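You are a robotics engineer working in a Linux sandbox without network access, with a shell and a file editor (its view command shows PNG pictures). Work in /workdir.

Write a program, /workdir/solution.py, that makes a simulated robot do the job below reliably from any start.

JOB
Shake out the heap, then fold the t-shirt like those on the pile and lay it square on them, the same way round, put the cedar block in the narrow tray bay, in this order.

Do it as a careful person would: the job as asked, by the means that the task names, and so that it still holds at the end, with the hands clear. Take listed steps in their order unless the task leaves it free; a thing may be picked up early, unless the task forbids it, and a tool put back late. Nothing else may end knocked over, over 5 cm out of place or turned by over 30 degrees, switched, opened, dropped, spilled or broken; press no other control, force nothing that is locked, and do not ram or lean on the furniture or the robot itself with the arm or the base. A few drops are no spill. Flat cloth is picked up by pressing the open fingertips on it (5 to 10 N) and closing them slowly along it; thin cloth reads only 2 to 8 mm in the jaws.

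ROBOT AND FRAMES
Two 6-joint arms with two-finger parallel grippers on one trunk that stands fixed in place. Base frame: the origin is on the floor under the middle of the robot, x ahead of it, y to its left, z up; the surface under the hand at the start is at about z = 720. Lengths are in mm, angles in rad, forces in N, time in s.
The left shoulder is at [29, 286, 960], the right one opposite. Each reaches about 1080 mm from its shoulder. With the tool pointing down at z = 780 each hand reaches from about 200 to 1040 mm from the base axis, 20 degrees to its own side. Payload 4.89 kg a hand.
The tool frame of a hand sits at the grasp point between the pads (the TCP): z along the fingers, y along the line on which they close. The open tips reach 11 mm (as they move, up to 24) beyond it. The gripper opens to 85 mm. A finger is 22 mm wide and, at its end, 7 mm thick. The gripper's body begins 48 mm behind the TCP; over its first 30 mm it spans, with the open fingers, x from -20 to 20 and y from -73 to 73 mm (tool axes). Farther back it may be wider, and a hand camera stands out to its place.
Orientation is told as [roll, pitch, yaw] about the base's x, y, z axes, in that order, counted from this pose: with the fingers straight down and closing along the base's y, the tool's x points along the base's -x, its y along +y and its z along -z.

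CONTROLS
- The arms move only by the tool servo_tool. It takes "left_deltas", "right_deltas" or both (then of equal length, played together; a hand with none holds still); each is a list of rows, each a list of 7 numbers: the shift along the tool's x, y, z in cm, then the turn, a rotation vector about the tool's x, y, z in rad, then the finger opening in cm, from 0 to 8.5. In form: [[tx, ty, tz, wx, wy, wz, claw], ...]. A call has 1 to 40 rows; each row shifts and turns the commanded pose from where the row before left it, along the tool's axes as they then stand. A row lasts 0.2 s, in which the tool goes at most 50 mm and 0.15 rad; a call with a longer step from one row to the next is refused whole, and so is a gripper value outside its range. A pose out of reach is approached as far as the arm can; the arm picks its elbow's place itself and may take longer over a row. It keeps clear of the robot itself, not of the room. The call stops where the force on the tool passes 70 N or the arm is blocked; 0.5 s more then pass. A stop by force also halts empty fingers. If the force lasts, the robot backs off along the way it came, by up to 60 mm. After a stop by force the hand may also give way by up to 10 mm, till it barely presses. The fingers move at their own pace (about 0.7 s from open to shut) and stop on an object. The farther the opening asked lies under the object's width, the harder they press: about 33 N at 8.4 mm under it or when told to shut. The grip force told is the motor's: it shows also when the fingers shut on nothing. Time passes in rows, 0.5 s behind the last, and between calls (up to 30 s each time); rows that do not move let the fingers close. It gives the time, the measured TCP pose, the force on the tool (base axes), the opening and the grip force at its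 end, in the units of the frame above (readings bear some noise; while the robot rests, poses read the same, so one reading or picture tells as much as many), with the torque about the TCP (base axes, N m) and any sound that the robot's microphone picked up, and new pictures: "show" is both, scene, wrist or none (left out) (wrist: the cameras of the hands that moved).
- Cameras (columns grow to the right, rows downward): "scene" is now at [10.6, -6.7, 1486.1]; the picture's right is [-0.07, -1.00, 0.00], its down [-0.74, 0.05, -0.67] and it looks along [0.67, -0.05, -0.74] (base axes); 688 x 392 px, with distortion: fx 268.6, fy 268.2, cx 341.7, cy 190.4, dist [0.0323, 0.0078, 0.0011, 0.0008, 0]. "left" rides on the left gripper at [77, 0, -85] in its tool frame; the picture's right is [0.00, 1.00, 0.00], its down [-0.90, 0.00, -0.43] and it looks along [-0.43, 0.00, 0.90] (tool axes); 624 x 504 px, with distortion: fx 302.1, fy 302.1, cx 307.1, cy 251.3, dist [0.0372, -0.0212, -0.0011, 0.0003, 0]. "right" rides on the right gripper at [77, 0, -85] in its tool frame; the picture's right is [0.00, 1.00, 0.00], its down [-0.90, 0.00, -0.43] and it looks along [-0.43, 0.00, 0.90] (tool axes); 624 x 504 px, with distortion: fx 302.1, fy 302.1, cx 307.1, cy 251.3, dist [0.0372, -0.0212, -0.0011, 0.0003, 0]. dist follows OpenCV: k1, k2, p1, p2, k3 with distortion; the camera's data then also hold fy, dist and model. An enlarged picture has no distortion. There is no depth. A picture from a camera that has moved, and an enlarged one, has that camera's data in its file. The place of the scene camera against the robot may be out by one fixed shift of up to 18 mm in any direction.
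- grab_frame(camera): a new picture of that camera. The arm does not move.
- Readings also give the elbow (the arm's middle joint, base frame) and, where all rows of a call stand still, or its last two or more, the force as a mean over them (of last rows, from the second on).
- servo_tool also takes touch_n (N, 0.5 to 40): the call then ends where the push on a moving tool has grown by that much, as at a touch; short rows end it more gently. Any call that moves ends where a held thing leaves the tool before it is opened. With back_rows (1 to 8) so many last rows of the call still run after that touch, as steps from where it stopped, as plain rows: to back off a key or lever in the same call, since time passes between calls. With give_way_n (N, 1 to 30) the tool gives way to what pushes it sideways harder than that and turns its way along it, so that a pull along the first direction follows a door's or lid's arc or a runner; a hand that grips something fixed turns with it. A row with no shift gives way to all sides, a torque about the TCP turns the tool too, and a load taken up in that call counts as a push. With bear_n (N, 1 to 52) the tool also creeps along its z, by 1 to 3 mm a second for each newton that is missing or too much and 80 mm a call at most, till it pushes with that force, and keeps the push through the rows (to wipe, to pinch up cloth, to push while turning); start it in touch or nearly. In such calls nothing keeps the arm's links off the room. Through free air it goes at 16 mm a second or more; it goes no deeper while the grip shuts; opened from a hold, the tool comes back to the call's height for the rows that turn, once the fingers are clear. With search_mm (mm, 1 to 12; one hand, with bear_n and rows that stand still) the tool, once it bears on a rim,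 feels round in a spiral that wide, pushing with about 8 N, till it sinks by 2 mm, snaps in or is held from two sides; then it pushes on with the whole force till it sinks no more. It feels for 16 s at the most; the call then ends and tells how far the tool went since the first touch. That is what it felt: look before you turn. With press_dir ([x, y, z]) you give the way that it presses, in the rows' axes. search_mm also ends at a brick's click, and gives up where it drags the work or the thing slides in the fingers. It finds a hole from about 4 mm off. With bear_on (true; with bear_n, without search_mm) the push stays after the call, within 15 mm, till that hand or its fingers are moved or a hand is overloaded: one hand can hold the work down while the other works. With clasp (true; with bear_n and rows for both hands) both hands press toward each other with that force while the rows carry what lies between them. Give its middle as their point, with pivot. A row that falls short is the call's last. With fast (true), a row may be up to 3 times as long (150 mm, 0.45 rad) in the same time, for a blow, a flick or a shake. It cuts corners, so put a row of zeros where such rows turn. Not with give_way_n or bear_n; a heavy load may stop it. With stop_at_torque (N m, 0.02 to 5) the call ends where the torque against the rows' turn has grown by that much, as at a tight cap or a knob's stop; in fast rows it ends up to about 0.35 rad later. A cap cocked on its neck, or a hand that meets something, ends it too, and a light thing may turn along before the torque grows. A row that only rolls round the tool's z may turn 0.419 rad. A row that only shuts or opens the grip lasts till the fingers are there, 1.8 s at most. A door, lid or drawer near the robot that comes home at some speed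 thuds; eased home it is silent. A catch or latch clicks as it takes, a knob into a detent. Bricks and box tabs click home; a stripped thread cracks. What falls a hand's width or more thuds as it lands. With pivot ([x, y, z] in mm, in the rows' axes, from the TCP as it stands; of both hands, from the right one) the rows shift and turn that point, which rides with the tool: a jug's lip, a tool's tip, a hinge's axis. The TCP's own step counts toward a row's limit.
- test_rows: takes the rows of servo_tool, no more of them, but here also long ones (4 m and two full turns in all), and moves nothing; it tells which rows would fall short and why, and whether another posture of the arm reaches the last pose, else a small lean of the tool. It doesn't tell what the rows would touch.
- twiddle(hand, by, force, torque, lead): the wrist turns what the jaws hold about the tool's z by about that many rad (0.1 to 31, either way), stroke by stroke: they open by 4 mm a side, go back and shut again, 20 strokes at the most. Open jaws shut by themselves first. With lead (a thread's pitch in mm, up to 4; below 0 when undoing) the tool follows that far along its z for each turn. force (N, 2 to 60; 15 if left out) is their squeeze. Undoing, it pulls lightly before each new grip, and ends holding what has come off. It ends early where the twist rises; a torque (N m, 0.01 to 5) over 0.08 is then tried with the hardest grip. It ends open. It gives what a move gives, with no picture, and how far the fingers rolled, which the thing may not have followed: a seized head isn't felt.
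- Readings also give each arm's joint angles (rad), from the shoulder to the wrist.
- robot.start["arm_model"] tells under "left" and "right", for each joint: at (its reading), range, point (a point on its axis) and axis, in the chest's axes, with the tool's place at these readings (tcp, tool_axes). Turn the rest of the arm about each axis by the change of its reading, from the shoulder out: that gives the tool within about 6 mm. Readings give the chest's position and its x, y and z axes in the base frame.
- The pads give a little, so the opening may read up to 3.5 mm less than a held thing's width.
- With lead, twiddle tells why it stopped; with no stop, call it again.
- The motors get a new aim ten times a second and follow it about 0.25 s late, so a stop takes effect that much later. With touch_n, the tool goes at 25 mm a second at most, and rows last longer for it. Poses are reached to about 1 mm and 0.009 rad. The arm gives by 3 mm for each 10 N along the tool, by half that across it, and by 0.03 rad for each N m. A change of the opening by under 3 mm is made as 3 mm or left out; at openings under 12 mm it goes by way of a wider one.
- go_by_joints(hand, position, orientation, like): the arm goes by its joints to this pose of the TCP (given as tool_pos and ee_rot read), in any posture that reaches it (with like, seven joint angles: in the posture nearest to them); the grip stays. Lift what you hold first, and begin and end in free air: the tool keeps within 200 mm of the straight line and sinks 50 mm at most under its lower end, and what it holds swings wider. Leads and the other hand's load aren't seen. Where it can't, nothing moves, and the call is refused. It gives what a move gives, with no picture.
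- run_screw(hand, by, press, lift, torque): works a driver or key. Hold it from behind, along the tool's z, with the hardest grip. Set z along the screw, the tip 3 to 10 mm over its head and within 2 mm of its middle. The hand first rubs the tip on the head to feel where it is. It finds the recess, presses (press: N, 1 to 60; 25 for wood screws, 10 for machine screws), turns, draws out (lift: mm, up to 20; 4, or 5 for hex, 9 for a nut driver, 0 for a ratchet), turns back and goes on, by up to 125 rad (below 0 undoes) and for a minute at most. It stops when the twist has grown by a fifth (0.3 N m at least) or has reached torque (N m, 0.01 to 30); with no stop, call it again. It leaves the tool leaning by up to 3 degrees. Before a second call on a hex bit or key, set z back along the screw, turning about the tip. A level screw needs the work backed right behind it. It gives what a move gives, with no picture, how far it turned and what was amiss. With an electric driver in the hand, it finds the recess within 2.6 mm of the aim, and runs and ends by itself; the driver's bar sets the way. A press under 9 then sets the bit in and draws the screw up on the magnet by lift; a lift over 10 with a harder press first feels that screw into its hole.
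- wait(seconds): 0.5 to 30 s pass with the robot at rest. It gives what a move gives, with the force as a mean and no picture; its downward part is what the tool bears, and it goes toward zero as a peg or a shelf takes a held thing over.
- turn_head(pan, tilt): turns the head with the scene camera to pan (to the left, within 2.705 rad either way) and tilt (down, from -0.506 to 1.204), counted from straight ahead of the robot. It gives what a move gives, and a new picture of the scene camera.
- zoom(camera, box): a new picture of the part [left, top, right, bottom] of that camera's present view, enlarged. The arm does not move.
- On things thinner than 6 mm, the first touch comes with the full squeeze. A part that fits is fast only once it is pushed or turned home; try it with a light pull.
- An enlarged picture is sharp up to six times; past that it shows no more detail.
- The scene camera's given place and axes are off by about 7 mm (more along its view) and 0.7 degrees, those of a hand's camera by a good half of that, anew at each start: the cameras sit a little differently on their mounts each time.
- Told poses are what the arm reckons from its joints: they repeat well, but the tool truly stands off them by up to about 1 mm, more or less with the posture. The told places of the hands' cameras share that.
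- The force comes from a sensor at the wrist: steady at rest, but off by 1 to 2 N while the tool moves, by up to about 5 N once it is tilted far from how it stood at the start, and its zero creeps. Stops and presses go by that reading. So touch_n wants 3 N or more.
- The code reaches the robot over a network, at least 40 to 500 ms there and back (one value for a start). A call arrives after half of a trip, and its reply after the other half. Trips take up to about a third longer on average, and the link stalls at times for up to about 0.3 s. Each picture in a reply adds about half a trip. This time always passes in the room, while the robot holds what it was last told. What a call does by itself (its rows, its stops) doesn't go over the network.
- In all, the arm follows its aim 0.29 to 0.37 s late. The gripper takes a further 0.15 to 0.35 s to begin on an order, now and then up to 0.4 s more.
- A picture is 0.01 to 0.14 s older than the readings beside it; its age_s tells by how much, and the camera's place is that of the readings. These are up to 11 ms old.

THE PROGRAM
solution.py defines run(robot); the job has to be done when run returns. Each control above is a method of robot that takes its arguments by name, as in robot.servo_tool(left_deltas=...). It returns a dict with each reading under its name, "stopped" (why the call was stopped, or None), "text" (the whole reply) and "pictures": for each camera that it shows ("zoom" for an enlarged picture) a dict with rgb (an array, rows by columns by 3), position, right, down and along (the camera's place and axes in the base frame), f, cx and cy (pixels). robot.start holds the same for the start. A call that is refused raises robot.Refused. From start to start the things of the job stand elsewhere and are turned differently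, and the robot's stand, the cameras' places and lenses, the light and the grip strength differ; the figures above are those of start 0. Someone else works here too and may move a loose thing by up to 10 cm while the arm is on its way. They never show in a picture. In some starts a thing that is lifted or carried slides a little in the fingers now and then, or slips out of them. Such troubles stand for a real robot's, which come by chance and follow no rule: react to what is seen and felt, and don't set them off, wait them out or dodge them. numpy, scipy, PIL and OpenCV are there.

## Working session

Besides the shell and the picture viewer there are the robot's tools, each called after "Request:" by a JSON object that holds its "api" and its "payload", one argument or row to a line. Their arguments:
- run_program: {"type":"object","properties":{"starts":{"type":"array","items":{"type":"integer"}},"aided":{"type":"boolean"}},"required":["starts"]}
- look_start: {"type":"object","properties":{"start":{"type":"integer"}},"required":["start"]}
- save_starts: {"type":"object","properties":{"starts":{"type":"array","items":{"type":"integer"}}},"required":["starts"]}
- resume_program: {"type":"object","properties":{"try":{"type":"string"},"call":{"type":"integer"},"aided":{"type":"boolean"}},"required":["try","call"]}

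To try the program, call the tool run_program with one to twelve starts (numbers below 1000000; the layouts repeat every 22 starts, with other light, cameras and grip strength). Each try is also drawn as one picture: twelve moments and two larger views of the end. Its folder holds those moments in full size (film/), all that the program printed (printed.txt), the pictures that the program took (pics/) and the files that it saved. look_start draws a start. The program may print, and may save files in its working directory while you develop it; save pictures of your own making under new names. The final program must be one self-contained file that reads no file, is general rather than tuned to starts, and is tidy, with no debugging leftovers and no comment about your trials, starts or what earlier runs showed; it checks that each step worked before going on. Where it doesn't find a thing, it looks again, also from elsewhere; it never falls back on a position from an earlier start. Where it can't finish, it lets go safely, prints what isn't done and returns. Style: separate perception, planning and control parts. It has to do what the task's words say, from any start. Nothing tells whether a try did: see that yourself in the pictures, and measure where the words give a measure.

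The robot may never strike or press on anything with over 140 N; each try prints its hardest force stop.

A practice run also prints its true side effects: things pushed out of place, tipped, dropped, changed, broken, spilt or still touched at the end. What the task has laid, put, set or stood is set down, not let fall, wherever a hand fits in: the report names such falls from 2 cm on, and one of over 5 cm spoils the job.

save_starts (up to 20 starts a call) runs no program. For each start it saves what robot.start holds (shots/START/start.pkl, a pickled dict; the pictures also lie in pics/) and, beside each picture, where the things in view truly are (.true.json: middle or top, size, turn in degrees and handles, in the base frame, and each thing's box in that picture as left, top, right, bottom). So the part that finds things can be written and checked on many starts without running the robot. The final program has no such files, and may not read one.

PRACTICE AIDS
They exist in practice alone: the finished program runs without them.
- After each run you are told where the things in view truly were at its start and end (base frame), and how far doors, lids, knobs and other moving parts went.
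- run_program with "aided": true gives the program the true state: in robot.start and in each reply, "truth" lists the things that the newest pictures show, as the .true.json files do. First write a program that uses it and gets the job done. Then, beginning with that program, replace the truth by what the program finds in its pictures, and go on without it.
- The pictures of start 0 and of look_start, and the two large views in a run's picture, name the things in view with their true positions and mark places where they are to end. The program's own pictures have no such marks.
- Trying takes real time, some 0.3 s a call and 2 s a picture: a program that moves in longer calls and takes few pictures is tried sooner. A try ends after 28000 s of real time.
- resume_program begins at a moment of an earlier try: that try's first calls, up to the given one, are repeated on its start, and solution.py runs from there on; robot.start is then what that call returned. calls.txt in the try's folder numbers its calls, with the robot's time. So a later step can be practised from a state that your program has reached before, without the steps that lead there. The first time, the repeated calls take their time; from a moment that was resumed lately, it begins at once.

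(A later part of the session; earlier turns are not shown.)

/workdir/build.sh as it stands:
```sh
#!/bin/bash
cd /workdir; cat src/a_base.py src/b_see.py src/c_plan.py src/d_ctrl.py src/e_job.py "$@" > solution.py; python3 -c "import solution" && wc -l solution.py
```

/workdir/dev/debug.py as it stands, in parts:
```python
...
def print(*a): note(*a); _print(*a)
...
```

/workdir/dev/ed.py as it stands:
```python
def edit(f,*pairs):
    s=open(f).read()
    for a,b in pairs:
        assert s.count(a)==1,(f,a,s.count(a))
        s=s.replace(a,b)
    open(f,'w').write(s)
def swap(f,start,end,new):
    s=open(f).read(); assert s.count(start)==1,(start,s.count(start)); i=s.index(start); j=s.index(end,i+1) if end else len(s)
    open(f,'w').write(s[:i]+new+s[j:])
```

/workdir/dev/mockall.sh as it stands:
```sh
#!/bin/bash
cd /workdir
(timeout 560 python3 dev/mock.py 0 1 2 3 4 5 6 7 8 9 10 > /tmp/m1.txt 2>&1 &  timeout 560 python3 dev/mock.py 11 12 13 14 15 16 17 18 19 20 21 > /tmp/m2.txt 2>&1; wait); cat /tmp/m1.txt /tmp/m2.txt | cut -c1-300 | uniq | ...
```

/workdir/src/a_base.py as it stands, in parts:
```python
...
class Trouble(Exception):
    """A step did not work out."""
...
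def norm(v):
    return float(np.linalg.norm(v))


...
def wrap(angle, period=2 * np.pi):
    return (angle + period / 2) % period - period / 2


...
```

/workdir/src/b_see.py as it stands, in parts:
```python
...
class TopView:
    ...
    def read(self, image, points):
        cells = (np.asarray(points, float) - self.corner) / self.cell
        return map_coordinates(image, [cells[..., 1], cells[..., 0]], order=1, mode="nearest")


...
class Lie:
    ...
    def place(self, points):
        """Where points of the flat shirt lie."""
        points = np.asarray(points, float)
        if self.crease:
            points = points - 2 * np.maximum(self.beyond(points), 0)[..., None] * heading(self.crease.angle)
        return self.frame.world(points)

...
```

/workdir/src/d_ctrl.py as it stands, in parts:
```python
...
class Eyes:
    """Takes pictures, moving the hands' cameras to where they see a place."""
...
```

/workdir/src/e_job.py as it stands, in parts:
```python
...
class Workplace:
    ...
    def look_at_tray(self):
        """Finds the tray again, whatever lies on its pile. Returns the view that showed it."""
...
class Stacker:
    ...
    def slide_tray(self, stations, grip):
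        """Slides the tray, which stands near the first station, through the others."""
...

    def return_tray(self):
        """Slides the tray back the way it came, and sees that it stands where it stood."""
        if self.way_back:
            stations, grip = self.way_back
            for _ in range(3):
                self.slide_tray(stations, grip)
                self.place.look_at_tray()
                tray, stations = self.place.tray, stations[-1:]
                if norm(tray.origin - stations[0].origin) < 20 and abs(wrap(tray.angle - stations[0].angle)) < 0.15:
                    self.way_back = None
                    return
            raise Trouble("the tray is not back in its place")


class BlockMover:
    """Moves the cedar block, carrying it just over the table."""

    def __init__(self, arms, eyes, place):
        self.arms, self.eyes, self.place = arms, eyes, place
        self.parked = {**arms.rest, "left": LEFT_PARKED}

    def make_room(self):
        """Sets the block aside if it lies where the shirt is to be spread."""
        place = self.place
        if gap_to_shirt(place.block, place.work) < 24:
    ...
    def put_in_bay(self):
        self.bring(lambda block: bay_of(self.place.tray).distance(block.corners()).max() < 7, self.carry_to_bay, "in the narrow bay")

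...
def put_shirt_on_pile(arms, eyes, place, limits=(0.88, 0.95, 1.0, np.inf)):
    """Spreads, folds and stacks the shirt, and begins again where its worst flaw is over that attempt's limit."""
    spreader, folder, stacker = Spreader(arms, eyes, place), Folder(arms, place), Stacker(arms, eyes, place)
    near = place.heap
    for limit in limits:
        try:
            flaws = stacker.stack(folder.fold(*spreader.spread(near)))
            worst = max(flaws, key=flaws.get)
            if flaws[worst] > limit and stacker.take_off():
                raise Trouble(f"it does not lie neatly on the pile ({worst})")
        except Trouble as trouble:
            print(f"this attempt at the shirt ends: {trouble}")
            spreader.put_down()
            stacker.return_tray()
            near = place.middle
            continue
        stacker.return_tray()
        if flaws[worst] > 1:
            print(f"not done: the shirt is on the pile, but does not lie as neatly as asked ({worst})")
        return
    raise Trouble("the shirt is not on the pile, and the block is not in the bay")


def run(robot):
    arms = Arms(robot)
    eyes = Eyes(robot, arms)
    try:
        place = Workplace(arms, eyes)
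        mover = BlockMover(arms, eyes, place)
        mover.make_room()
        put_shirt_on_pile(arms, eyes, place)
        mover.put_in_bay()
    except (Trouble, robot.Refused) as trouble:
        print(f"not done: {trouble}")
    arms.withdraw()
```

```bash
cd /workdir; python3 - <<'E'
exec(open('dev/ed.py').read())
swap('src/e_job.py','    def return_tray(self):','\n\nclass BlockMover','''    def is_home(self):
        tray, home = self.place.tray, self.home or self.place.tray
        return norm(tray.origin - home.origin) < 20 and abs(wrap(tray.angle - home.angle)) < 0.15

    def return_tray(self):
        """Slides the tray back the way it came, and sees that it stands where it stood."""
        for _ in range(3):
            if not self.is_home():
                stations, grip = self.way_back
                self.slide_tray(stations, grip)
                self.place.look_at_tray()
                self.way_back = stations[-1:], grip
        if not self.is_home():
            raise Trouble("the tray is not back in its place")
''')
edit('src/e_job.py',('''    raise Trouble("the shirt is not on the pile, and the block is not in the bay")''','''    raise Trouble("no attempt brought the shirt onto the pile")'''),
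('''    eyes = Eyes(robot, arms)
    try:
''','''    eyes = Eyes(robot, arms)
    undone = ["shaking out, folding and stacking the shirt", "putting the block in the narrow bay"]
    try:
'''),
('''        put_shirt_on_pile(arms, eyes, place)
        mover.put_in_bay()
    except (Trouble, robot.Refused) as trouble:
        print(f"not done: {trouble}")
''','''        put_shirt_on_pile(arms, eyes, place)
        undone.pop(0)
        mover.put_in_bay()
    except (Trouble, robot.Refused, ValueError) as trouble:
        print(f"not done: {' and '.join(undone)} ({trouble})")
'''))
E
cat src/b_see.py | sed -n 1,480p
```

```text
# ---------------------------------------------------------------- perception

FINGER_SHADES = [np.array([(0, 400), (160, 303), (212, 303), (212, 375), (165, 504), (0, 504)]),
                 np.array([(624, 400), (464, 303), (402, 303), (402, 375), (450, 504), (624, 504)])]


def project(picture, points):
    """Pixels of points in the base frame."""
    offset = points - np.asarray(picture["position"], float)
    depth = np.maximum(offset @ np.asarray(picture["along"], float), 1e-3)
    x, y = offset @ np.asarray(picture["right"], float) / depth, offset @ np.asarray(picture["down"], float) / depth
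    if picture.get("dist") is not None:
        k1, k2, p1, p2, k3 = picture["dist"]
        r2 = np.minimum(x * x + y * y, 3.0)
        k = 1 + r2 * (k1 + r2 * (k2 + r2 * k3))
        x, y = x * k + 2 * p1 * x * y + p2 * (r2 + 2 * x * x), y * k + p1 * (r2 + 2 * y * y) + 2 * p2 * x * y
    return np.stack([picture["cx"] + picture["f"] * x, picture["cy"] + picture.get("fy", picture["f"]) * y], -1)


def sample(picture, points):
    """Colours at a grid of points, and which of them the picture shows; open fingers hide a part of a hand's."""
    pixels = np.clip(project(picture, points), -1e4, 1e4).astype(np.float32)
    free = np.ones(picture["rgb"].shape[:2], np.uint8)
    if picture.get("hand"):
        cv2.fillPoly(free, FINGER_SHADES, 0)
    colours = cv2.remap(np.ascontiguousarray(picture["rgb"]), pixels, None, cv2.INTER_LINEAR, None, cv2.BORDER_REPLICATE)
    return colours, cv2.remap(free, pixels, None, cv2.INTER_NEAREST) > 0


def tints(colours):
    """Red against green and blue against green, both free of brightness."""
    red, green, blue = np.moveaxis(cv2.GaussianBlur(colours.astype(np.float32), (0, 0), 0.8), -1, 0)
    return (red - green) / (red + green + 12), (blue - green) / (blue + green + 12)


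def is_cloth(colours):
    """Pink, which pales where the picture is overexposed."""
    red, blue = tints(colours)
    return ((red > 0.115) & (blue > -0.025)) | ((colours[..., 0] > 242) & (red > 0.035) & (blue > 0.02) & (red + blue > 0.08))


def is_ink(colours, cloth):
    """The dark parts of the print, told from the brightness of the cloth in this mask."""
    red = cv2.GaussianBlur(colours[..., 0], (0, 0), 0.8)
    return red < 0.58 * np.median(red[cloth])


def is_mat(colours):
    red, blue = tints(colours)
    return (red + blue < -0.11) & (red < -0.02)


def is_wood(colours):
    red, blue = tints(colours)
    return (red > 0.09) & (blue < -0.035)


class TopView:
    """Pictures laid onto a square of the table: columns run along x, rows along y."""

    def __init__(self, pictures, centre, reach, cell=2.0):
        self.pictures, self.cell = pictures, cell
        self.corner = np.asarray(centre, float) - reach
        steps = np.arange(0, 2 * reach, cell)
        self.grid = self.corner + np.stack(np.meshgrid(steps, steps), -1)

    def layer(self, picture, z):
        return sample(picture, np.dstack([self.grid, np.full(self.grid.shape[:2], z)]))

    def footprint(self, test, heights):
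        """Where all pictures that show a spot agree on the colour at all these heights, and what is shown at all."""
        agreed, shown = np.ones(self.grid.shape[:2], bool), np.zeros(self.grid.shape[:2], bool)
        for picture in self.pictures:
            for z in heights:
                colours, free = self.layer(picture, z)
                agreed &= test(colours) | ~free
                shown |= free
        return agreed & shown, shown

    def blobs(self, mask, least_area):
        """The connected parts of a mask, largest first."""
        count, labels, stats, _ = cv2.connectedComponentsWithStats(mask.astype(np.uint8))
        areas = stats[:, cv2.CC_STAT_AREA] * self.cell ** 2
        return [labels == k for k in sorted(range(1, count), key=lambda k: -areas[k]) if areas[k] >= least_area]

    def read(self, image, points):
        cells = (np.asarray(points, float) - self.corner) / self.cell
        return map_coordinates(image, [cells[..., 1], cells[..., 0]], order=1, mode="nearest")


def is_cut_off(mask, shown):
    border = np.pad(~shown[1:-1, 1:-1], 1, constant_values=True)
    return bool((cv2.dilate(mask.astype(np.uint8), np.ones((5, 5))) & border).sum() > 10)


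def solid_area(mask, cell):
    """The area of a mask without its thin lines."""
    return float(cv2.morphologyEx(mask.astype(np.uint8), cv2.MORPH_OPEN, np.ones((4, 4))).sum()) * cell ** 2


def find_mat(view):
    """The rectangle of the mat, however it is turned."""
    points = np.zeros((0, 2))
    for part in view.blobs(view.footprint(is_mat, [TABLE_Z])[0], 1500):
        box = box_around(np.vstack([points, view.grid[part]]))
        if max(box.length, box.width) < MAT_SIZE[0] + 25 and min(box.length, box.width) < MAT_SIZE[1] + 25:
            points = np.vstack([points, view.grid[part]])
    mat = box_around(points) if len(points) else None
    return mat if mat and min(mat.length, mat.width) > MAT_SIZE[1] - 35 else None


def grey_gains(pictures, mat):
    """The factors for red, green and blue that make the table beside the mat grey in one camera's pictures."""
    samples = []
    for picture in pictures:
        view = TopView([picture], mat.origin, 360, 4.0)
        colours, free = view.layer(picture, TABLE_Z)
        bare = free & (np.abs(mat.distance(view.grid) - 45) < 30) & ~is_cloth(colours) & ~is_mat(colours)
        samples.append(colours[bare & (colours.max(axis=2) < 250) & (colours.min(axis=2) > 40)].astype(float))
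    samples = np.vstack(samples)
    return np.clip(np.median(samples[:, :1] / samples, axis=0), 0.7, 1.4) if len(samples) > 200 else np.ones(3)


def balanced(picture, gains):
    return dict(picture, rgb=np.clip(picture["rgb"] * gains + 0.5, 0, 255).astype(np.uint8))


def camera_axes(picture):
    return np.array([picture[name] for name in ("right", "down", "along")], float)


def remounted(picture, error):
    """The picture with its camera shifted and turned by a mount error, told in the camera's own axes."""
    axes = camera_axes(picture)
    right, down, along = Rotation.from_rotvec(error[3:]).as_matrix().T @ axes
    return dict(picture, position=np.asarray(picture["position"], float) + error[:3] @ axes,
                right=right, down=down, along=along)


def calibrate_on_mat(pictures, mat):
    """The mount errors of the hands' cameras that make all their pictures agree on the mat, and that mat."""
    sightings = []
    for picture in pictures:
        view = TopView([picture], mat.origin, 340, 1.5)
        colours, free = view.layer(picture, TABLE_Z)
        green = is_mat(colours).astype(np.uint8)
        hidden = cv2.dilate((~free | is_cloth(colours) | is_wood(colours)).astype(np.uint8), np.ones((17, 17)))
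        edge = (green > cv2.erode(green, np.ones((3, 3)))) & (hidden == 0) & (np.abs(mat.distance(view.grid)) < 20)
        points = view.grid[edge][::4]
        rays = (np.c_[points, np.full(len(points), TABLE_Z)] - picture["position"]) @ camera_axes(picture).T
        sightings.append((picture, rays))
    spread = np.tile([4.0, 4.0, 4.0, 0.007, 0.007, 0.007], 2)

    def build(x):
        errors = dict(zip(HANDS, (x[:12] * spread).reshape(2, 6)))
        return errors, Box(mat.origin + x[12:14], mat.angle + x[14] / 200, mat.length + x[15], mat.width + x[16])

    def misses(x):
        errors, box = build(x)
        result = [x[:12], x[12:] / 20]
        for picture, rays in sightings:
            true = remounted(picture, errors[picture["hand"]])
            ways = rays @ camera_axes(true)
            hits = true["position"] + ways * ((TABLE_Z - true["position"][2]) / ways[:, 2:])
            off = box.distance(hits[:, :2])
            result.append(0.3 * off / (1 + (off / 3) ** 2) ** 0.25)
        return np.concatenate(result)

    return build(least_squares(misses, np.zeros(17), max_nfev=40).x)


def find_heap_and_pile(view, mat):
    """Rough places of the two patches of cloth near the mat; the heap is the nearer one."""
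    parts = view.blobs(binary_fill_holes(view.footprint(is_cloth, [TABLE_Z + 40])[0]), 5000)
    places = sorted((view.grid[part].mean(axis=0) for part in parts), key=lambda p: norm(p - mat.origin))
    places = [p for p in places if norm(p - mat.origin) < 700]
    return places[:2] if len(places) > 1 else None


def find_pile(view, near, top_z=PILE_Z):
    """The pile's top shirt, directed from its print to its collar."""
    cloth, shown = view.footprint(is_cloth, [top_z - 8])
    closed = cv2.morphologyEx(cloth.astype(np.uint8), cv2.MORPH_CLOSE, np.ones((int(16 / view.cell),) * 2))
    parts = view.blobs(binary_fill_holes(closed), 25000)
    if not parts:
        return None
    part = min(parts, key=lambda p: norm(view.grid[p].mean(axis=0) - near))
    pile = box_around(view.grid[part])
    printed = (pile.distance(view.grid) < -22) & is_ink(view.layer(view.pictures[0], top_z)[0], part)
    if is_cut_off(part, shown) or printed.sum() * view.cell ** 2 < 400:
        return None
    return pile.facing(angle_of(pile.origin - view.grid[printed].mean(axis=0)))


def find_tray(view, pile):
    """The tray under the pile, directed away from its narrow bay, from the bright lines of rim and divider."""
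    colours, _ = view.layer(view.pictures[0], TRAY_RIM_Z)
    light = cv2.GaussianBlur(np.log(colours.min(axis=2).astype(np.float32) + 10), (0, 0), 0.8 / view.cell)
    ridge = np.minimum(cv2.morphologyEx(light, cv2.MORPH_TOPHAT, np.ones((int(9 / view.cell),) * 2)), 0.15)
    ridge = cv2.GaussianBlur(ridge, (0, 0), 1.2 / view.cell)
    ridge[is_cloth(colours)] = 0
    x, y = TRAY_SIZE[0] / 2 - 2, TRAY_SIZE[1] / 2 - 2
    divider = np.linspace((BAY_WIDTH / 2 + 2 - BAY_OFFSET, -y), (BAY_WIDTH / 2 + 2 - BAY_OFFSET, y), 40)
    lines = np.vstack([outline_points(rectangle((-x, x), (-y, y)), 6), divider])

    def dimness(place):
        return -view.read(ridge, Frame(place[:2], place[2] / 150).world(lines)).mean()

    guesses = [np.r_[pile.world((-end * along, across)), 150 * (pile.angle + turn + (end < 0) * np.pi)]
               for end in (1, -1) for along in range(4, 50, 3) for across in range(-18, 19, 3)
               for turn in np.arange(-0.08, 0.081, 0.02)]
    start = min(guesses, key=dimness)
    best = minimize(dimness, start, method="Nelder-Mead", options={"initial_simplex": start + 2 * np.eye(4, 3)})
    return Box(best.x[:2], wrap(best.x[2] / 150), *TRAY_SIZE) if best.fun < -0.035 else None


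def find_block(view, within, foot_z=TABLE_Z):
    """The block's footprint, with its length along its direction."""
    wood, shown = view.footprint(is_wood, [foot_z + 2, foot_z + BLOCK_SIZE[2] - 2])
    for part in view.blobs(wood & (within.distance(view.grid) < 0), 700):
        block = box_around(view.grid[part])
        block = block if block.length > block.width else block.facing(block.angle + np.pi / 2)
        if abs(block.length - BLOCK_SIZE[0]) < 18 and abs(block.width - BLOCK_SIZE[1]) < 15 and not is_cut_off(part, shown):
            return block
    return None


class Cloth:
    """The loose shirt as seen from above."""

    def __init__(self, view, mask, cut_off):
        self.view, self.mask, self.cut_off = view, mask, cut_off
        self.points = view.grid[mask]
        self.centre, self.area = self.points.mean(axis=0), len(self.points) * view.cell ** 2
        contour = max(cv2.findContours(mask.astype(np.uint8), cv2.RETR_EXTERNAL, cv2.CHAIN_APPROX_NONE)[0], key=len)
        self.outline = outline_points(view.corner + contour[:, 0] * view.cell, 3.0)
        outside, inside = (cv2.distanceTransform(m.astype(np.uint8), cv2.DIST_L2, 5) for m in (~mask, mask))
        self.gaps = (outside - inside) * view.cell

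    def gap(self, points):
        """How far points lie off the cloth; below zero on it."""
        return self.view.read(self.gaps, points)

    def shows_print(self):
        ink = self.view.footprint(lambda colours: is_ink(colours, self.mask), [TABLE_Z + 5])[0]
        return solid_area(ink & (self.gaps < -40), self.view.cell) > 500

    def tips(self, radius=45.0):
        """Corners that stick out: (place, direction into the cloth, share of a disc there that is cloth)."""
        size = 2 * int(radius / self.view.cell) + 1
        disc = cv2.getStructuringElement(cv2.MORPH_ELLIPSE, (size, size)).astype(np.float32)
        shares = self.view.read(cv2.filter2D(self.mask.astype(np.float32), -1, disc / disc.sum()), self.outline)
        lowest = np.min([np.roll(shares, k) for k in range(-10, 11)], axis=0)
        found = []
        for k in np.flatnonzero((shares <= lowest) & (shares < 0.42)):
            tip = self.outline[k]
            near = self.points[np.linalg.norm(self.points - tip, axis=1) < radius]
            found.append((tip, unit(near.mean(axis=0) - tip), float(shares[k])))
        return found

    def tip_near(self, place, within):
        tips = [tip for tip in self.tips() if norm(tip[0] - place) < within]
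        return min(tips, key=lambda tip: norm(tip[0] - place)) if tips else None

    def edge_along(self, start, direction, span=330.0):
        """Where the cloth ends on the way from a point on it in this direction."""
        way = start + np.arange(0, span)[:, None] * direction
        on = np.flatnonzero(self.gap(way) < 0)
        return way[on[-1]] if len(on) else start


def measure_flat(cloth, frame):
    """The shirt's frame as its sides and hem give it, and the worst flaw in the outline of its body."""
    def edges(stations, way):
        return frame.local([cloth.edge_along(frame.world(at), heading(frame.angle + way)) for at in stations])

    along, across = np.arange(230.0, 431, 20), np.arange(-120.0, 121, 20)
    for _ in range(2):
        left, right = (edges([(u, 0) for u in along], way)[:, 1] for way in (np.pi / 2, -np.pi / 2))
        hem, top = (edges([(230, v) for v in across], way)[:, 0] for way in (0, np.pi))
        slope, offset = np.polyfit(along, (left + right) / 2, 1)
        frame = Frame(frame.world((np.median(hem) - HEM_U, offset)), frame.angle + slope)
    shoulders = np.interp(np.abs(across), HALF_SHIRT[:3, 1], HALF_SHIRT[:3, 0])
    return frame, float(np.abs(np.r_[left - right - 2 * BODY_V, hem - HEM_U, top - shoulders]).max())


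def measure_folded(cloth, angle):
    """The rectangle of folded cloth without what sticks out of it, directed near the angle."""
    box = box_around(cloth.points).facing(angle)
    for _ in range(2):
        along, across = np.linspace(-0.4, 0.4, 17) * box.length, np.linspace(-0.35, 0.35, 9) * box.width
        left, right, front, back = (box.local([cloth.edge_along(box.world(at), heading(box.angle + way)) for at in stations])
                                    for stations, way in ((np.outer(along, (1, 0)), np.pi / 2), (np.outer(along, (1, 0)), -np.pi / 2),
                                                          (np.outer(across, (0, 1)), 0), (np.outer(across, (0, 1)), np.pi)))
        slope, offset, *_ = theilslopes((left + right)[:, 1] / 2, along)
        ends = np.percentile(front[:, 0], 80), np.median(back[:, 0])
        box = Box(box.world((np.mean(ends), offset)), box.angle + slope, ends[0] - ends[1], float(np.median((left - right)[:, 1])))
    return box


def worst_bulge(cloth, box):
    """The point of the outline that sticks out most over the long sides of a box, and by how much."""
    over = np.abs(box.local(cloth.outline)[:, 1]) - box.width / 2
    return cloth.outline[np.argmax(over)], float(over.max())


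def measure_creases(view, colours, top, circle):
    """How much shadow lies in grooves on a folded shirt, between its collar and the printed circle in this frame."""
    light = cv2.GaussianBlur(np.log(colours[..., 1].astype(np.float32) + 5), (0, 0), 2.0)
    grooves = cv2.morphologyEx(light, cv2.MORPH_BLACKHAT, cv2.getStructuringElement(cv2.MORPH_ELLIPSE, (21, 21)))
    u, v = np.moveaxis(circle.local(view.grid), -1, 0)
    plain = (top.gaps < -9) & (u > 0) & (np.hypot(u, v) > 86) & ((u < 115) | (np.abs(v) > 80))
    return float(np.maximum(grooves - 0.05, 0)[plain].sum())


def measure_stack(view, pile):
    """The flaws of the shirt on top of the pile, each as a share of what is allowed."""
    frame, colours = Box(pile.origin, pile.angle, *PILE_SIZE), view.layer(view.pictures[0], PILE_Z + 15)[0]
    cloth = binary_fill_holes(is_cloth(colours) & (frame.distance(view.grid) < 90))
    parts = view.blobs(cv2.morphologyEx(cloth.astype(np.uint8), cv2.MORPH_OPEN, np.ones((9, 9))), 25000)
    ink = (frame.distance(view.grid) < -15) & (frame.local(view.grid)[..., 0] < 40) & (is_ink(colours, parts[0]) if parts else False)
    marks = view.blobs(cv2.morphologyEx(ink.astype(np.uint8), cv2.MORPH_OPEN, np.ones((9, 9))), 500)
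    if not marks:
        return {"print": np.inf}
    top, mark = Cloth(view, parts[0], False), Frame(view.grid[marks[0]].mean(axis=0), pile.angle)
    low, high = frame.local(top.outline).min(axis=0), frame.local(top.outline).max(axis=0)
    return {"edges": np.abs(np.array([-low, high]) - np.divide(PILE_SIZE, 2)).max() / 25,
            "size": np.abs(high - low - PILE_SIZE).max() / 25,
            "sticking out": worst_bulge(top, measure_folded(top, pile.angle))[1] / 15,
            "print": np.abs(frame.local(mark.origin) - PRINT_PLACE).max() / 28,
            "creases": measure_creases(view, colours, top, Frame(mark.world(CIRCLE_PLACE), pile.angle)) / 200}


def find_cloth(view, table, tray):
    plain, shown = view.footprint(is_cloth, [TABLE_Z + 3])
    plain &= (table.distance(view.grid) < 60) & (tray.distance(view.grid) > 4)
    closed = cv2.morphologyEx(plain.astype(np.uint8), cv2.MORPH_CLOSE, np.ones((4, 4)), borderValue=0)
    parts = view.blobs(binary_fill_holes(np.roll(closed, (-1, -1), (0, 1))), 6000)
    return Cloth(view, parts[0], is_cut_off(parts[0], shown)) if parts else None


def hangs_print_toward(picture, left, right):
    """Whether the shirt that hangs by its hem between these two points shows its print to this camera."""
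    across, drop = np.meshgrid(np.arange(-170, 170, 2.0), np.arange(80, 420, 2.0))
    points = (left + right) / 2 + across[..., None] * unit(left - right) - drop[..., None] * np.array([0, 0, 1])
    colours = sample(picture, points)[0]
    cloth, red = binary_fill_holes(is_cloth(colours)), tints(colours)[0]
    return cloth.any() and solid_area(cloth & is_ink(colours, cloth) & (red < 0.6 * np.median(red[cloth])), 2.0) > 200


@dataclass(frozen=True)
class Lie:
    """How the shirt lies: flat in this frame, but for the part beyond a crease, which is turned over."""
    frame: Frame
    crease: Frame = None
    misfit: float = 0.0

    def beyond(self, points):
        return self.crease.local(points)[..., 0] if self.crease else np.full(np.shape(points)[:-1], -1.0)

    def place(self, points):
        """Where points of the flat shirt lie."""
        points = np.asarray(points, float)
        if self.crease:
            points = points - 2 * np.maximum(self.beyond(points), 0)[..., None] * heading(self.crease.angle)
        return self.frame.world(points)

    def layers(self):
        """The outlines of the flat part and of the turned one."""
        beyond, result = self.beyond(SHIRT), []
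        for sign in (-1, 1):
            kept = []
            for k in range(len(SHIRT)):
                if sign * beyond[k] * sign * beyond[k - 1] < 0:
                    kept.append(SHIRT[k - 1] + (SHIRT[k] - SHIRT[k - 1]) * beyond[k - 1] / (beyond[k - 1] - beyond[k]))
                if sign * beyond[k] >= 0:
                    kept.append(SHIRT[k])
            result.append(self.place(kept) if len(kept) > 2 else None)
        return result

    def open_corner(self, cloth, point, released):
        """The tip of the cloth that is this corner of the shirt, unless the other layer hides it."""
        place, beyond = self.place(point), float(self.beyond(point))
        if not self.crease:
            return cloth.tip_near(place, 100)
        ends = [xy for xy in released if norm(xy - place) < 130]
        if ends and abs(beyond) < 85:
            return cloth.tip_near(ends[0], 65)
        return None if self.is_doubled(point) else cloth.tip_near(place, 65)

    def flanks(self, cloth):
        """Told like tips: the two edges of the flat shirt low on its sleeves, from where it hangs short and even."""
        outs = [side * left_of(heading(self.frame.angle)) for side in (1, -1)]
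        return [(cloth.edge_along(self.frame.world((160, 0)), out), -out, 0.5) for out in outs]

    def is_doubled(self, point, margin=22.0):
        """Whether the other layer lies over, under or close to this point of the shirt."""
        other = self.layers()[int(self.beyond(point) < 0)]
        return other is not None and cv2.pointPolygonTest(other.astype(np.float32), tuple(self.place(point)), True) > -margin

    def open_shoulder(self, cloth, side):
        """Told like a tip: the outermost place on the shoulder seam of that side where the cloth lies by itself."""
        for v in range(250, 90, -10):
            seam = np.array([np.interp(v, HALF_SHIRT[:4, 1], HALF_SHIRT[:4, 0]), side * v])
            inward = np.array([0.86, -0.51 * side])
            inside, edge = self.place([seam + 50 * inward, seam])
            if not self.is_doubled(seam + 15 * inward, 30.0) and norm(edge - inside) > 49:
                seen = cloth.edge_along(inside, unit(edge - inside), 110)
                return (seen, unit(inside - edge), 0.5) if norm(seen - edge) < 35 else None
        return None


class ShirtFit:
    """Fits the shirt's pattern, flat or with one crease, to the outline of the cloth."""
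    CELL = 4.0

    def __init__(self, cloth):
        self.cloth = cloth
        self.corner = cloth.centre - 460
        steps = np.arange(0, 920, self.CELL)
        gaps = cloth.gap(self.corner + np.stack(np.meshgrid(steps, steps), -1))
        self.price = (np.sign(gaps) * np.minimum(1 + np.abs(gaps) / 25, 3)).astype(np.float32)
        self.all_missed = -float(self.price[gaps < 0].sum())

    def misfit(self, lie):
        """The area where pattern and cloth differ, counted more the deeper it is, as a share of the cloth's."""
        drawn = np.zeros(self.price.shape, np.uint8)
        for layer in lie.layers():
            if layer is not None:
                cv2.fillPoly(drawn, [np.round((layer - self.corner) / self.CELL * 16).astype(np.int32)], 255, cv2.LINE_AA, 4)
        return (float((self.price * drawn).sum()) / 255 + self.all_missed) * self.CELL ** 2 / self.cloth.area

    def refined(self, lie):
        middle = np.array([220.0, 0.0])

        def build(x):
            angle = lie.frame.angle + x[2] / 200
            frame = Frame(lie.frame.world(middle) + x[:2] - Frame(np.zeros(2), angle).world(middle), angle)
            crease = lie.crease and Frame(lie.crease.world((x[3], 0)), lie.crease.angle + x[4] / 200)
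            return Lie(frame, crease)

        count = 5 if lie.crease else 3
        best = minimize(lambda x: self.misfit(build(x)), np.zeros(count), method="Nelder-Mead",
                        options={"initial_simplex": 14 * np.eye(count + 1, count), "xatol": 0.7, "fatol": 1e-3})
        return replace(build(best.x), misfit=best.fun)

    def centred(self, lie):
        middle = np.mean(np.vstack([outline_points(x, 20) for x in lie.layers() if x is not None]), axis=0)
        return replace(lie, frame=Frame(lie.frame.origin + self.cloth.outline.mean(axis=0) - middle, lie.frame.angle))

    def flat(self):
        guesses = [self.centred(Lie(Frame(np.zeros(2), a))) for a in np.arange(0, 2 * np.pi, np.pi / 18)]
        return min(map(self.refined, sorted(guesses, key=self.misfit)[:3]), key=lambda lie: lie.misfit)

    def creased(self, held):
        """The best lie with a crease between the two places where the hands let go."""
        rim, span, guesses = outline_points(SHIRT, 18), norm(held[1] - held[0]), []
        middle = (held[0] + held[1]) / 2
        toward = np.sign(left_of(held[1] - held[0]) @ (self.cloth.centre - middle))
        for a in rim:
            for b in rim[np.abs(np.linalg.norm(rim - a, axis=1) - min(span + 15, 530)) < 34]:
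                angle = angle_of(held[1] - held[0]) - angle_of(b - a)
                crease = Frame((a + b) / 2, angle_of(-toward * left_of(b - a)))
                if crease.local((230.0, 0.0))[0] < 25:
                    guesses.append(Lie(Frame(middle - Frame(np.zeros(2), angle).world((a + b) / 2), angle), crease))
        best = []
        for guess in sorted(guesses, key=self.misfit):
            if len(best) < 6 and all(abs(wrap(guess.frame.angle - b.frame.angle)) > 0.3 for b in best):
                best.append(guess)
        return min(map(self.refined, best), key=lambda lie: lie.misfit) if best else None
```

View /workdir/v/l.png

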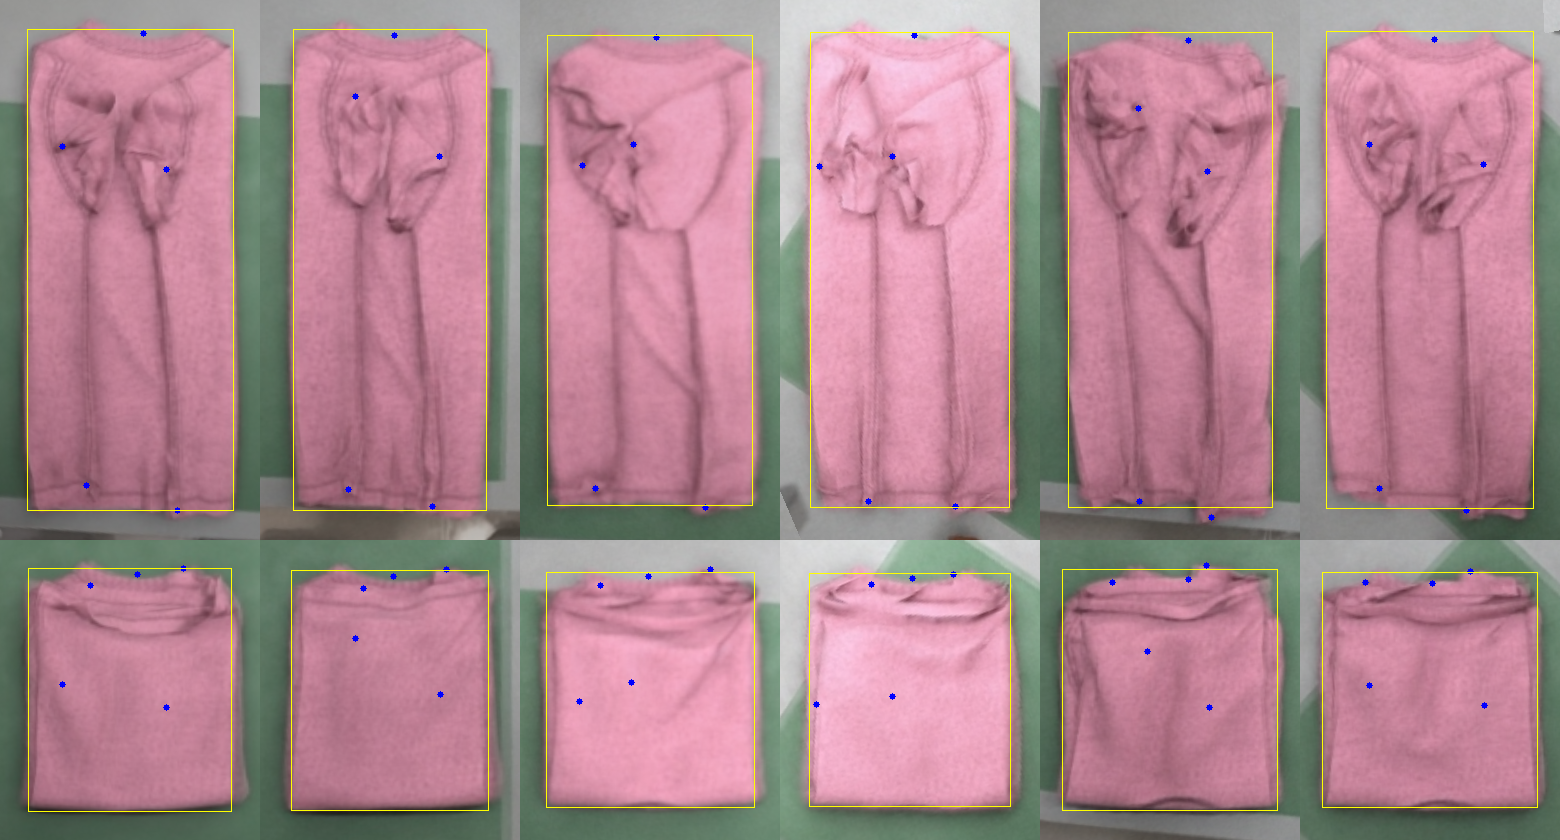

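```bash
cd /workdir; ./build.sh; dev/mockall.sh; ./build.sh; grep -n -i "debug\|truth\|open(\|start [0-9]\|trial" solution.py | head
```

```text
2057 solution.py
   side (63, [0.15, 0.0])   side (47, [0.15, 0.0])   packet [798.  18.] 0 pile [ 571. -304.] 22 price 0 [(839, 0.4), (633, 0.4)]
0 t=309 cpu=20 last ['find'] 36 {'slide_tray:overhang': 60.47} blk [-143.   -0.] tray [-0. -0.]
   side (58, [0.0, 0.0])   side (39, [0.15, 0.0])   packet [761. 117.] -6 pile [ 691. -148.] -4 price 0 [(882, 0.0), (743, 0.0)]
1 t=306 cpu=15 last ['find'] 36 {'lay_away:r tray': 6.6, 'slide_tray:overhang': 107.62} blk [-144.   -0.] tray [ 0. -1.]
   side (35, [0.3, 0.0])   side (46, [0.3, 0.0])   packet [793.  23.] 0 pile [ 649. -295.] 19 price 0 [(893, 0.0), (708, 0.0)]
2 t=329 cpu=18 last ['find'] 39 {'slide_tray:overhang': 93.42} blk [-143.   -0.] tray [-0. -0.]
   side (44, [0.1, 0.0])   side (57, [0.45, 0.08])   packet [735. 149.] 0 pile [ 671. -196.] 28 price 0 [(826, 0.4), (758, 0.4)]
3 t=340 cpu=20 last ['find'] 41 {'slide_tray:overhang': 72.53} blk [-142.    0.] tray [0. 0.]
   side (86, [0.0, 0.0])   side (49, [0.15, 0.0])   packet [764.  86.] 0 pile [ 646. -173.] -2 price 0 [(855, 0.2), (697, 0.2)]
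4 t=307 cpu=18 last ['find'] 36 {'slide_tray:overhang': 99.61} blk [-143.   -1.] tray [-1. -1.]
   side (92, [0.0, 0.0])   side (63, [0.0, 0.0])   packet [782.  57.] 0 pile [ 523. -195.] -3 price 0 [(779, 0.4), (572, 0.4)]
5 t=309 cpu=19 last ['find'] 36 {} blk [-143.   -0.] tray [-1.  0.]
   side (37, [0.0, 0.0])   side (45, [0.0, 0.0])   packet [784.  97.] -11 pile [ 719. -166.] -10 price 0 [(927, -0.09), (756, 0.0)]
6 t=310 cpu=14 last ['find'] 36 {'slide_tray:overhang': 99.93} blk [-143.   -1.] tray [ 1. -1.]
   side (61, [0.0, 0.0])   side (65, [0.15, 0.0])   packet [790.  40.] 0 pile [ 565. -227.] 1 price 0 [(822, 0.4), (612, 0.4)]
7 t=314 cpu=21 last ['find'] 36 {'slide_tray:overhang': 46.32} blk [-144.    0.] tray [-1. -1.]
   side (42, [0.0, 0.0])   side (37, [0.3, 0.0])   packet [772.  74.] 0 pile [ 616. -269.] 28 price 0 [(833, 0.4), (688, 0.4)]
8 t=324 cpu=20 last ['find'] 39 {'slide_tray:overhang': 74.77} blk [-142.   -0.] tray [-0.  0.]
   side (49, [0.0, 0.0])   side (43, [0.3, 0.0])   packet [759.  74.] 6 pile [ 609. -250.] 21 price 0 [(829, 0.4), (678, 0.4)]
9 t=321 cpu=19 last ['find'] 39 {'slide_tray:overhang': 56.14} blk [-143.    0.] tray [-0. -0.]
   side (35, [0.0, 0.0])   side (42, [0.3, 0.0])   packet [782.  60.] 0 pile [ 619. -269.] 23 price 0 [(846, 0.4), (686, 0.4)]
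10 t=320 cpu=19 last ['find'] 39 {'slide_tray:overhang': 69.6} blk [-142.    0.] tray [-1. -0.]
   side (85, [0.0, 0.0])   side (56, [0.15, 0.0])   packet [767.  88.] 0 pile [ 647. -193.] 6 price 0 [(852, 0.2), (707, 0.2)]
11 t=306 cpu=20 last ['find'] 36 {'slide_tray:overhang': 115.5} blk [-144.   -2.] tray [ 1. -1.]
   side (83, [0.0, 0.0])   side (61, [0.0, 0.0])   packet [751. 125.] 0 pile [ 547. -166.] 6 price 0 [(759, 0.4), (616, 0.4)]
12 t=323 cpu=20 last ['find'] 39 {} blk [-143.    0.] tray [-1. -1.]
   side (53, [0.0, 0.0])   side (54, [0.3, 0.0])   packet [776.  67.] 0 pile [ 653. -200.] 2 price 0 [(868, 0.1), (705, 0.1)]
13 t=318 cpu=19 last ['find'] 36 {'slide_tray:overhang': 125.31} blk [-144.   -0.] tray [ 0. -2.]
   side (57, [0.15, 0.0])   side (52, [0.3, 0.0])   packet [793.  34.] 0 pile [ 610. -288.] 21 price 0 [(856, 0.3), (672, 0.3)]
14 t=321 cpu=16 last ['find'] 39 {'slide_tray:overhang': 80.27} blk [-143.   -0.] tray [-0. -0.]
   side (71, [0.15, 0.0])   side (39, [0.15, 0.0])   packet [789.  39.] 0 pile [ 685. -235.] 4 price 0 [(911, -0.03), (733, 0.0)]
15 t=312 cpu=18 last ['find'] 36 {'slide_tray:overhang': 112.39} blk [-142.   40.] tray [-0.  0.]
   side (59, [0.0, 0.0])   side (46, [0.3, 0.0])   packet [766.  81.] 0 pile [ 601. -203.] 7 price 0 [(820, 0.4), (662, 0.4)]
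16 t=322 cpu=19 last ['find'] 39 {'slide_tray:overhang': 49.13} blk [-143.    0.] tray [-0. -0.]
   side (88, [0.0, 0.0])   side (42, [0.0, 0.0])   packet [780.  54.] 0 pile [ 541. -238.] 10 price 0 [(794, 0.4), (601, 0.4)]
17 t=323 cpu=20 last ['find'] 36 {'slide_tray:overhang': 45.84} blk [-143.   -0.] tray [-0. -0.]
   side (35, [0.15, 0.0])   side (60, [0.45, 0.09])   packet [742. 127.] 0 pile [ 682. -233.] 34 price 0 [(846, 0.4), (763, 0.4)]
18 t=340 cpu=20 last ['find'] 41 {'slide_tray:overhang': 73.93} blk [-142.    0.] tray [ 0. -0.]
   side (51, [0.15, 0.0])   side (64, [0.3, 0.0])   packet [779.  67.] 0 pile [ 644. -217.] 8 price 0 [(862, 0.2), (701, 0.2)]
19 t=323 cpu=16 last ['find'] 39 {'slide_tray:overhang': 66.1} blk [-143.    0.] tray [-0. -0.]
   side (49, [0.0, 0.0])   side (38, [0.0, 0.0])   packet [799.  18.] 0 pile [ 556. -249.] 3 price 0 [(829, 0.4), (601, 0.4)]
20 t=315 cpu=19 last ['find'] 36 {'slide_tray:overhang': 48.58} blk [-144.   -0.] tray [-0. -0.]
spreading goes on after: the shirt hangs the wrong way round
   side (35, [0.45, 0.0])   side None   packet [ 787. -308.] 17 pile [ 446. -406.] 17 price 178 [(853, 0.4), (499, 0.4)]
21 t=463 cpu=22 last ['find'] 55 {'slide_tray:overhang': 82.76} blk [-143.  -55.] tray [ 0. -0.]
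2057 solution.py
```

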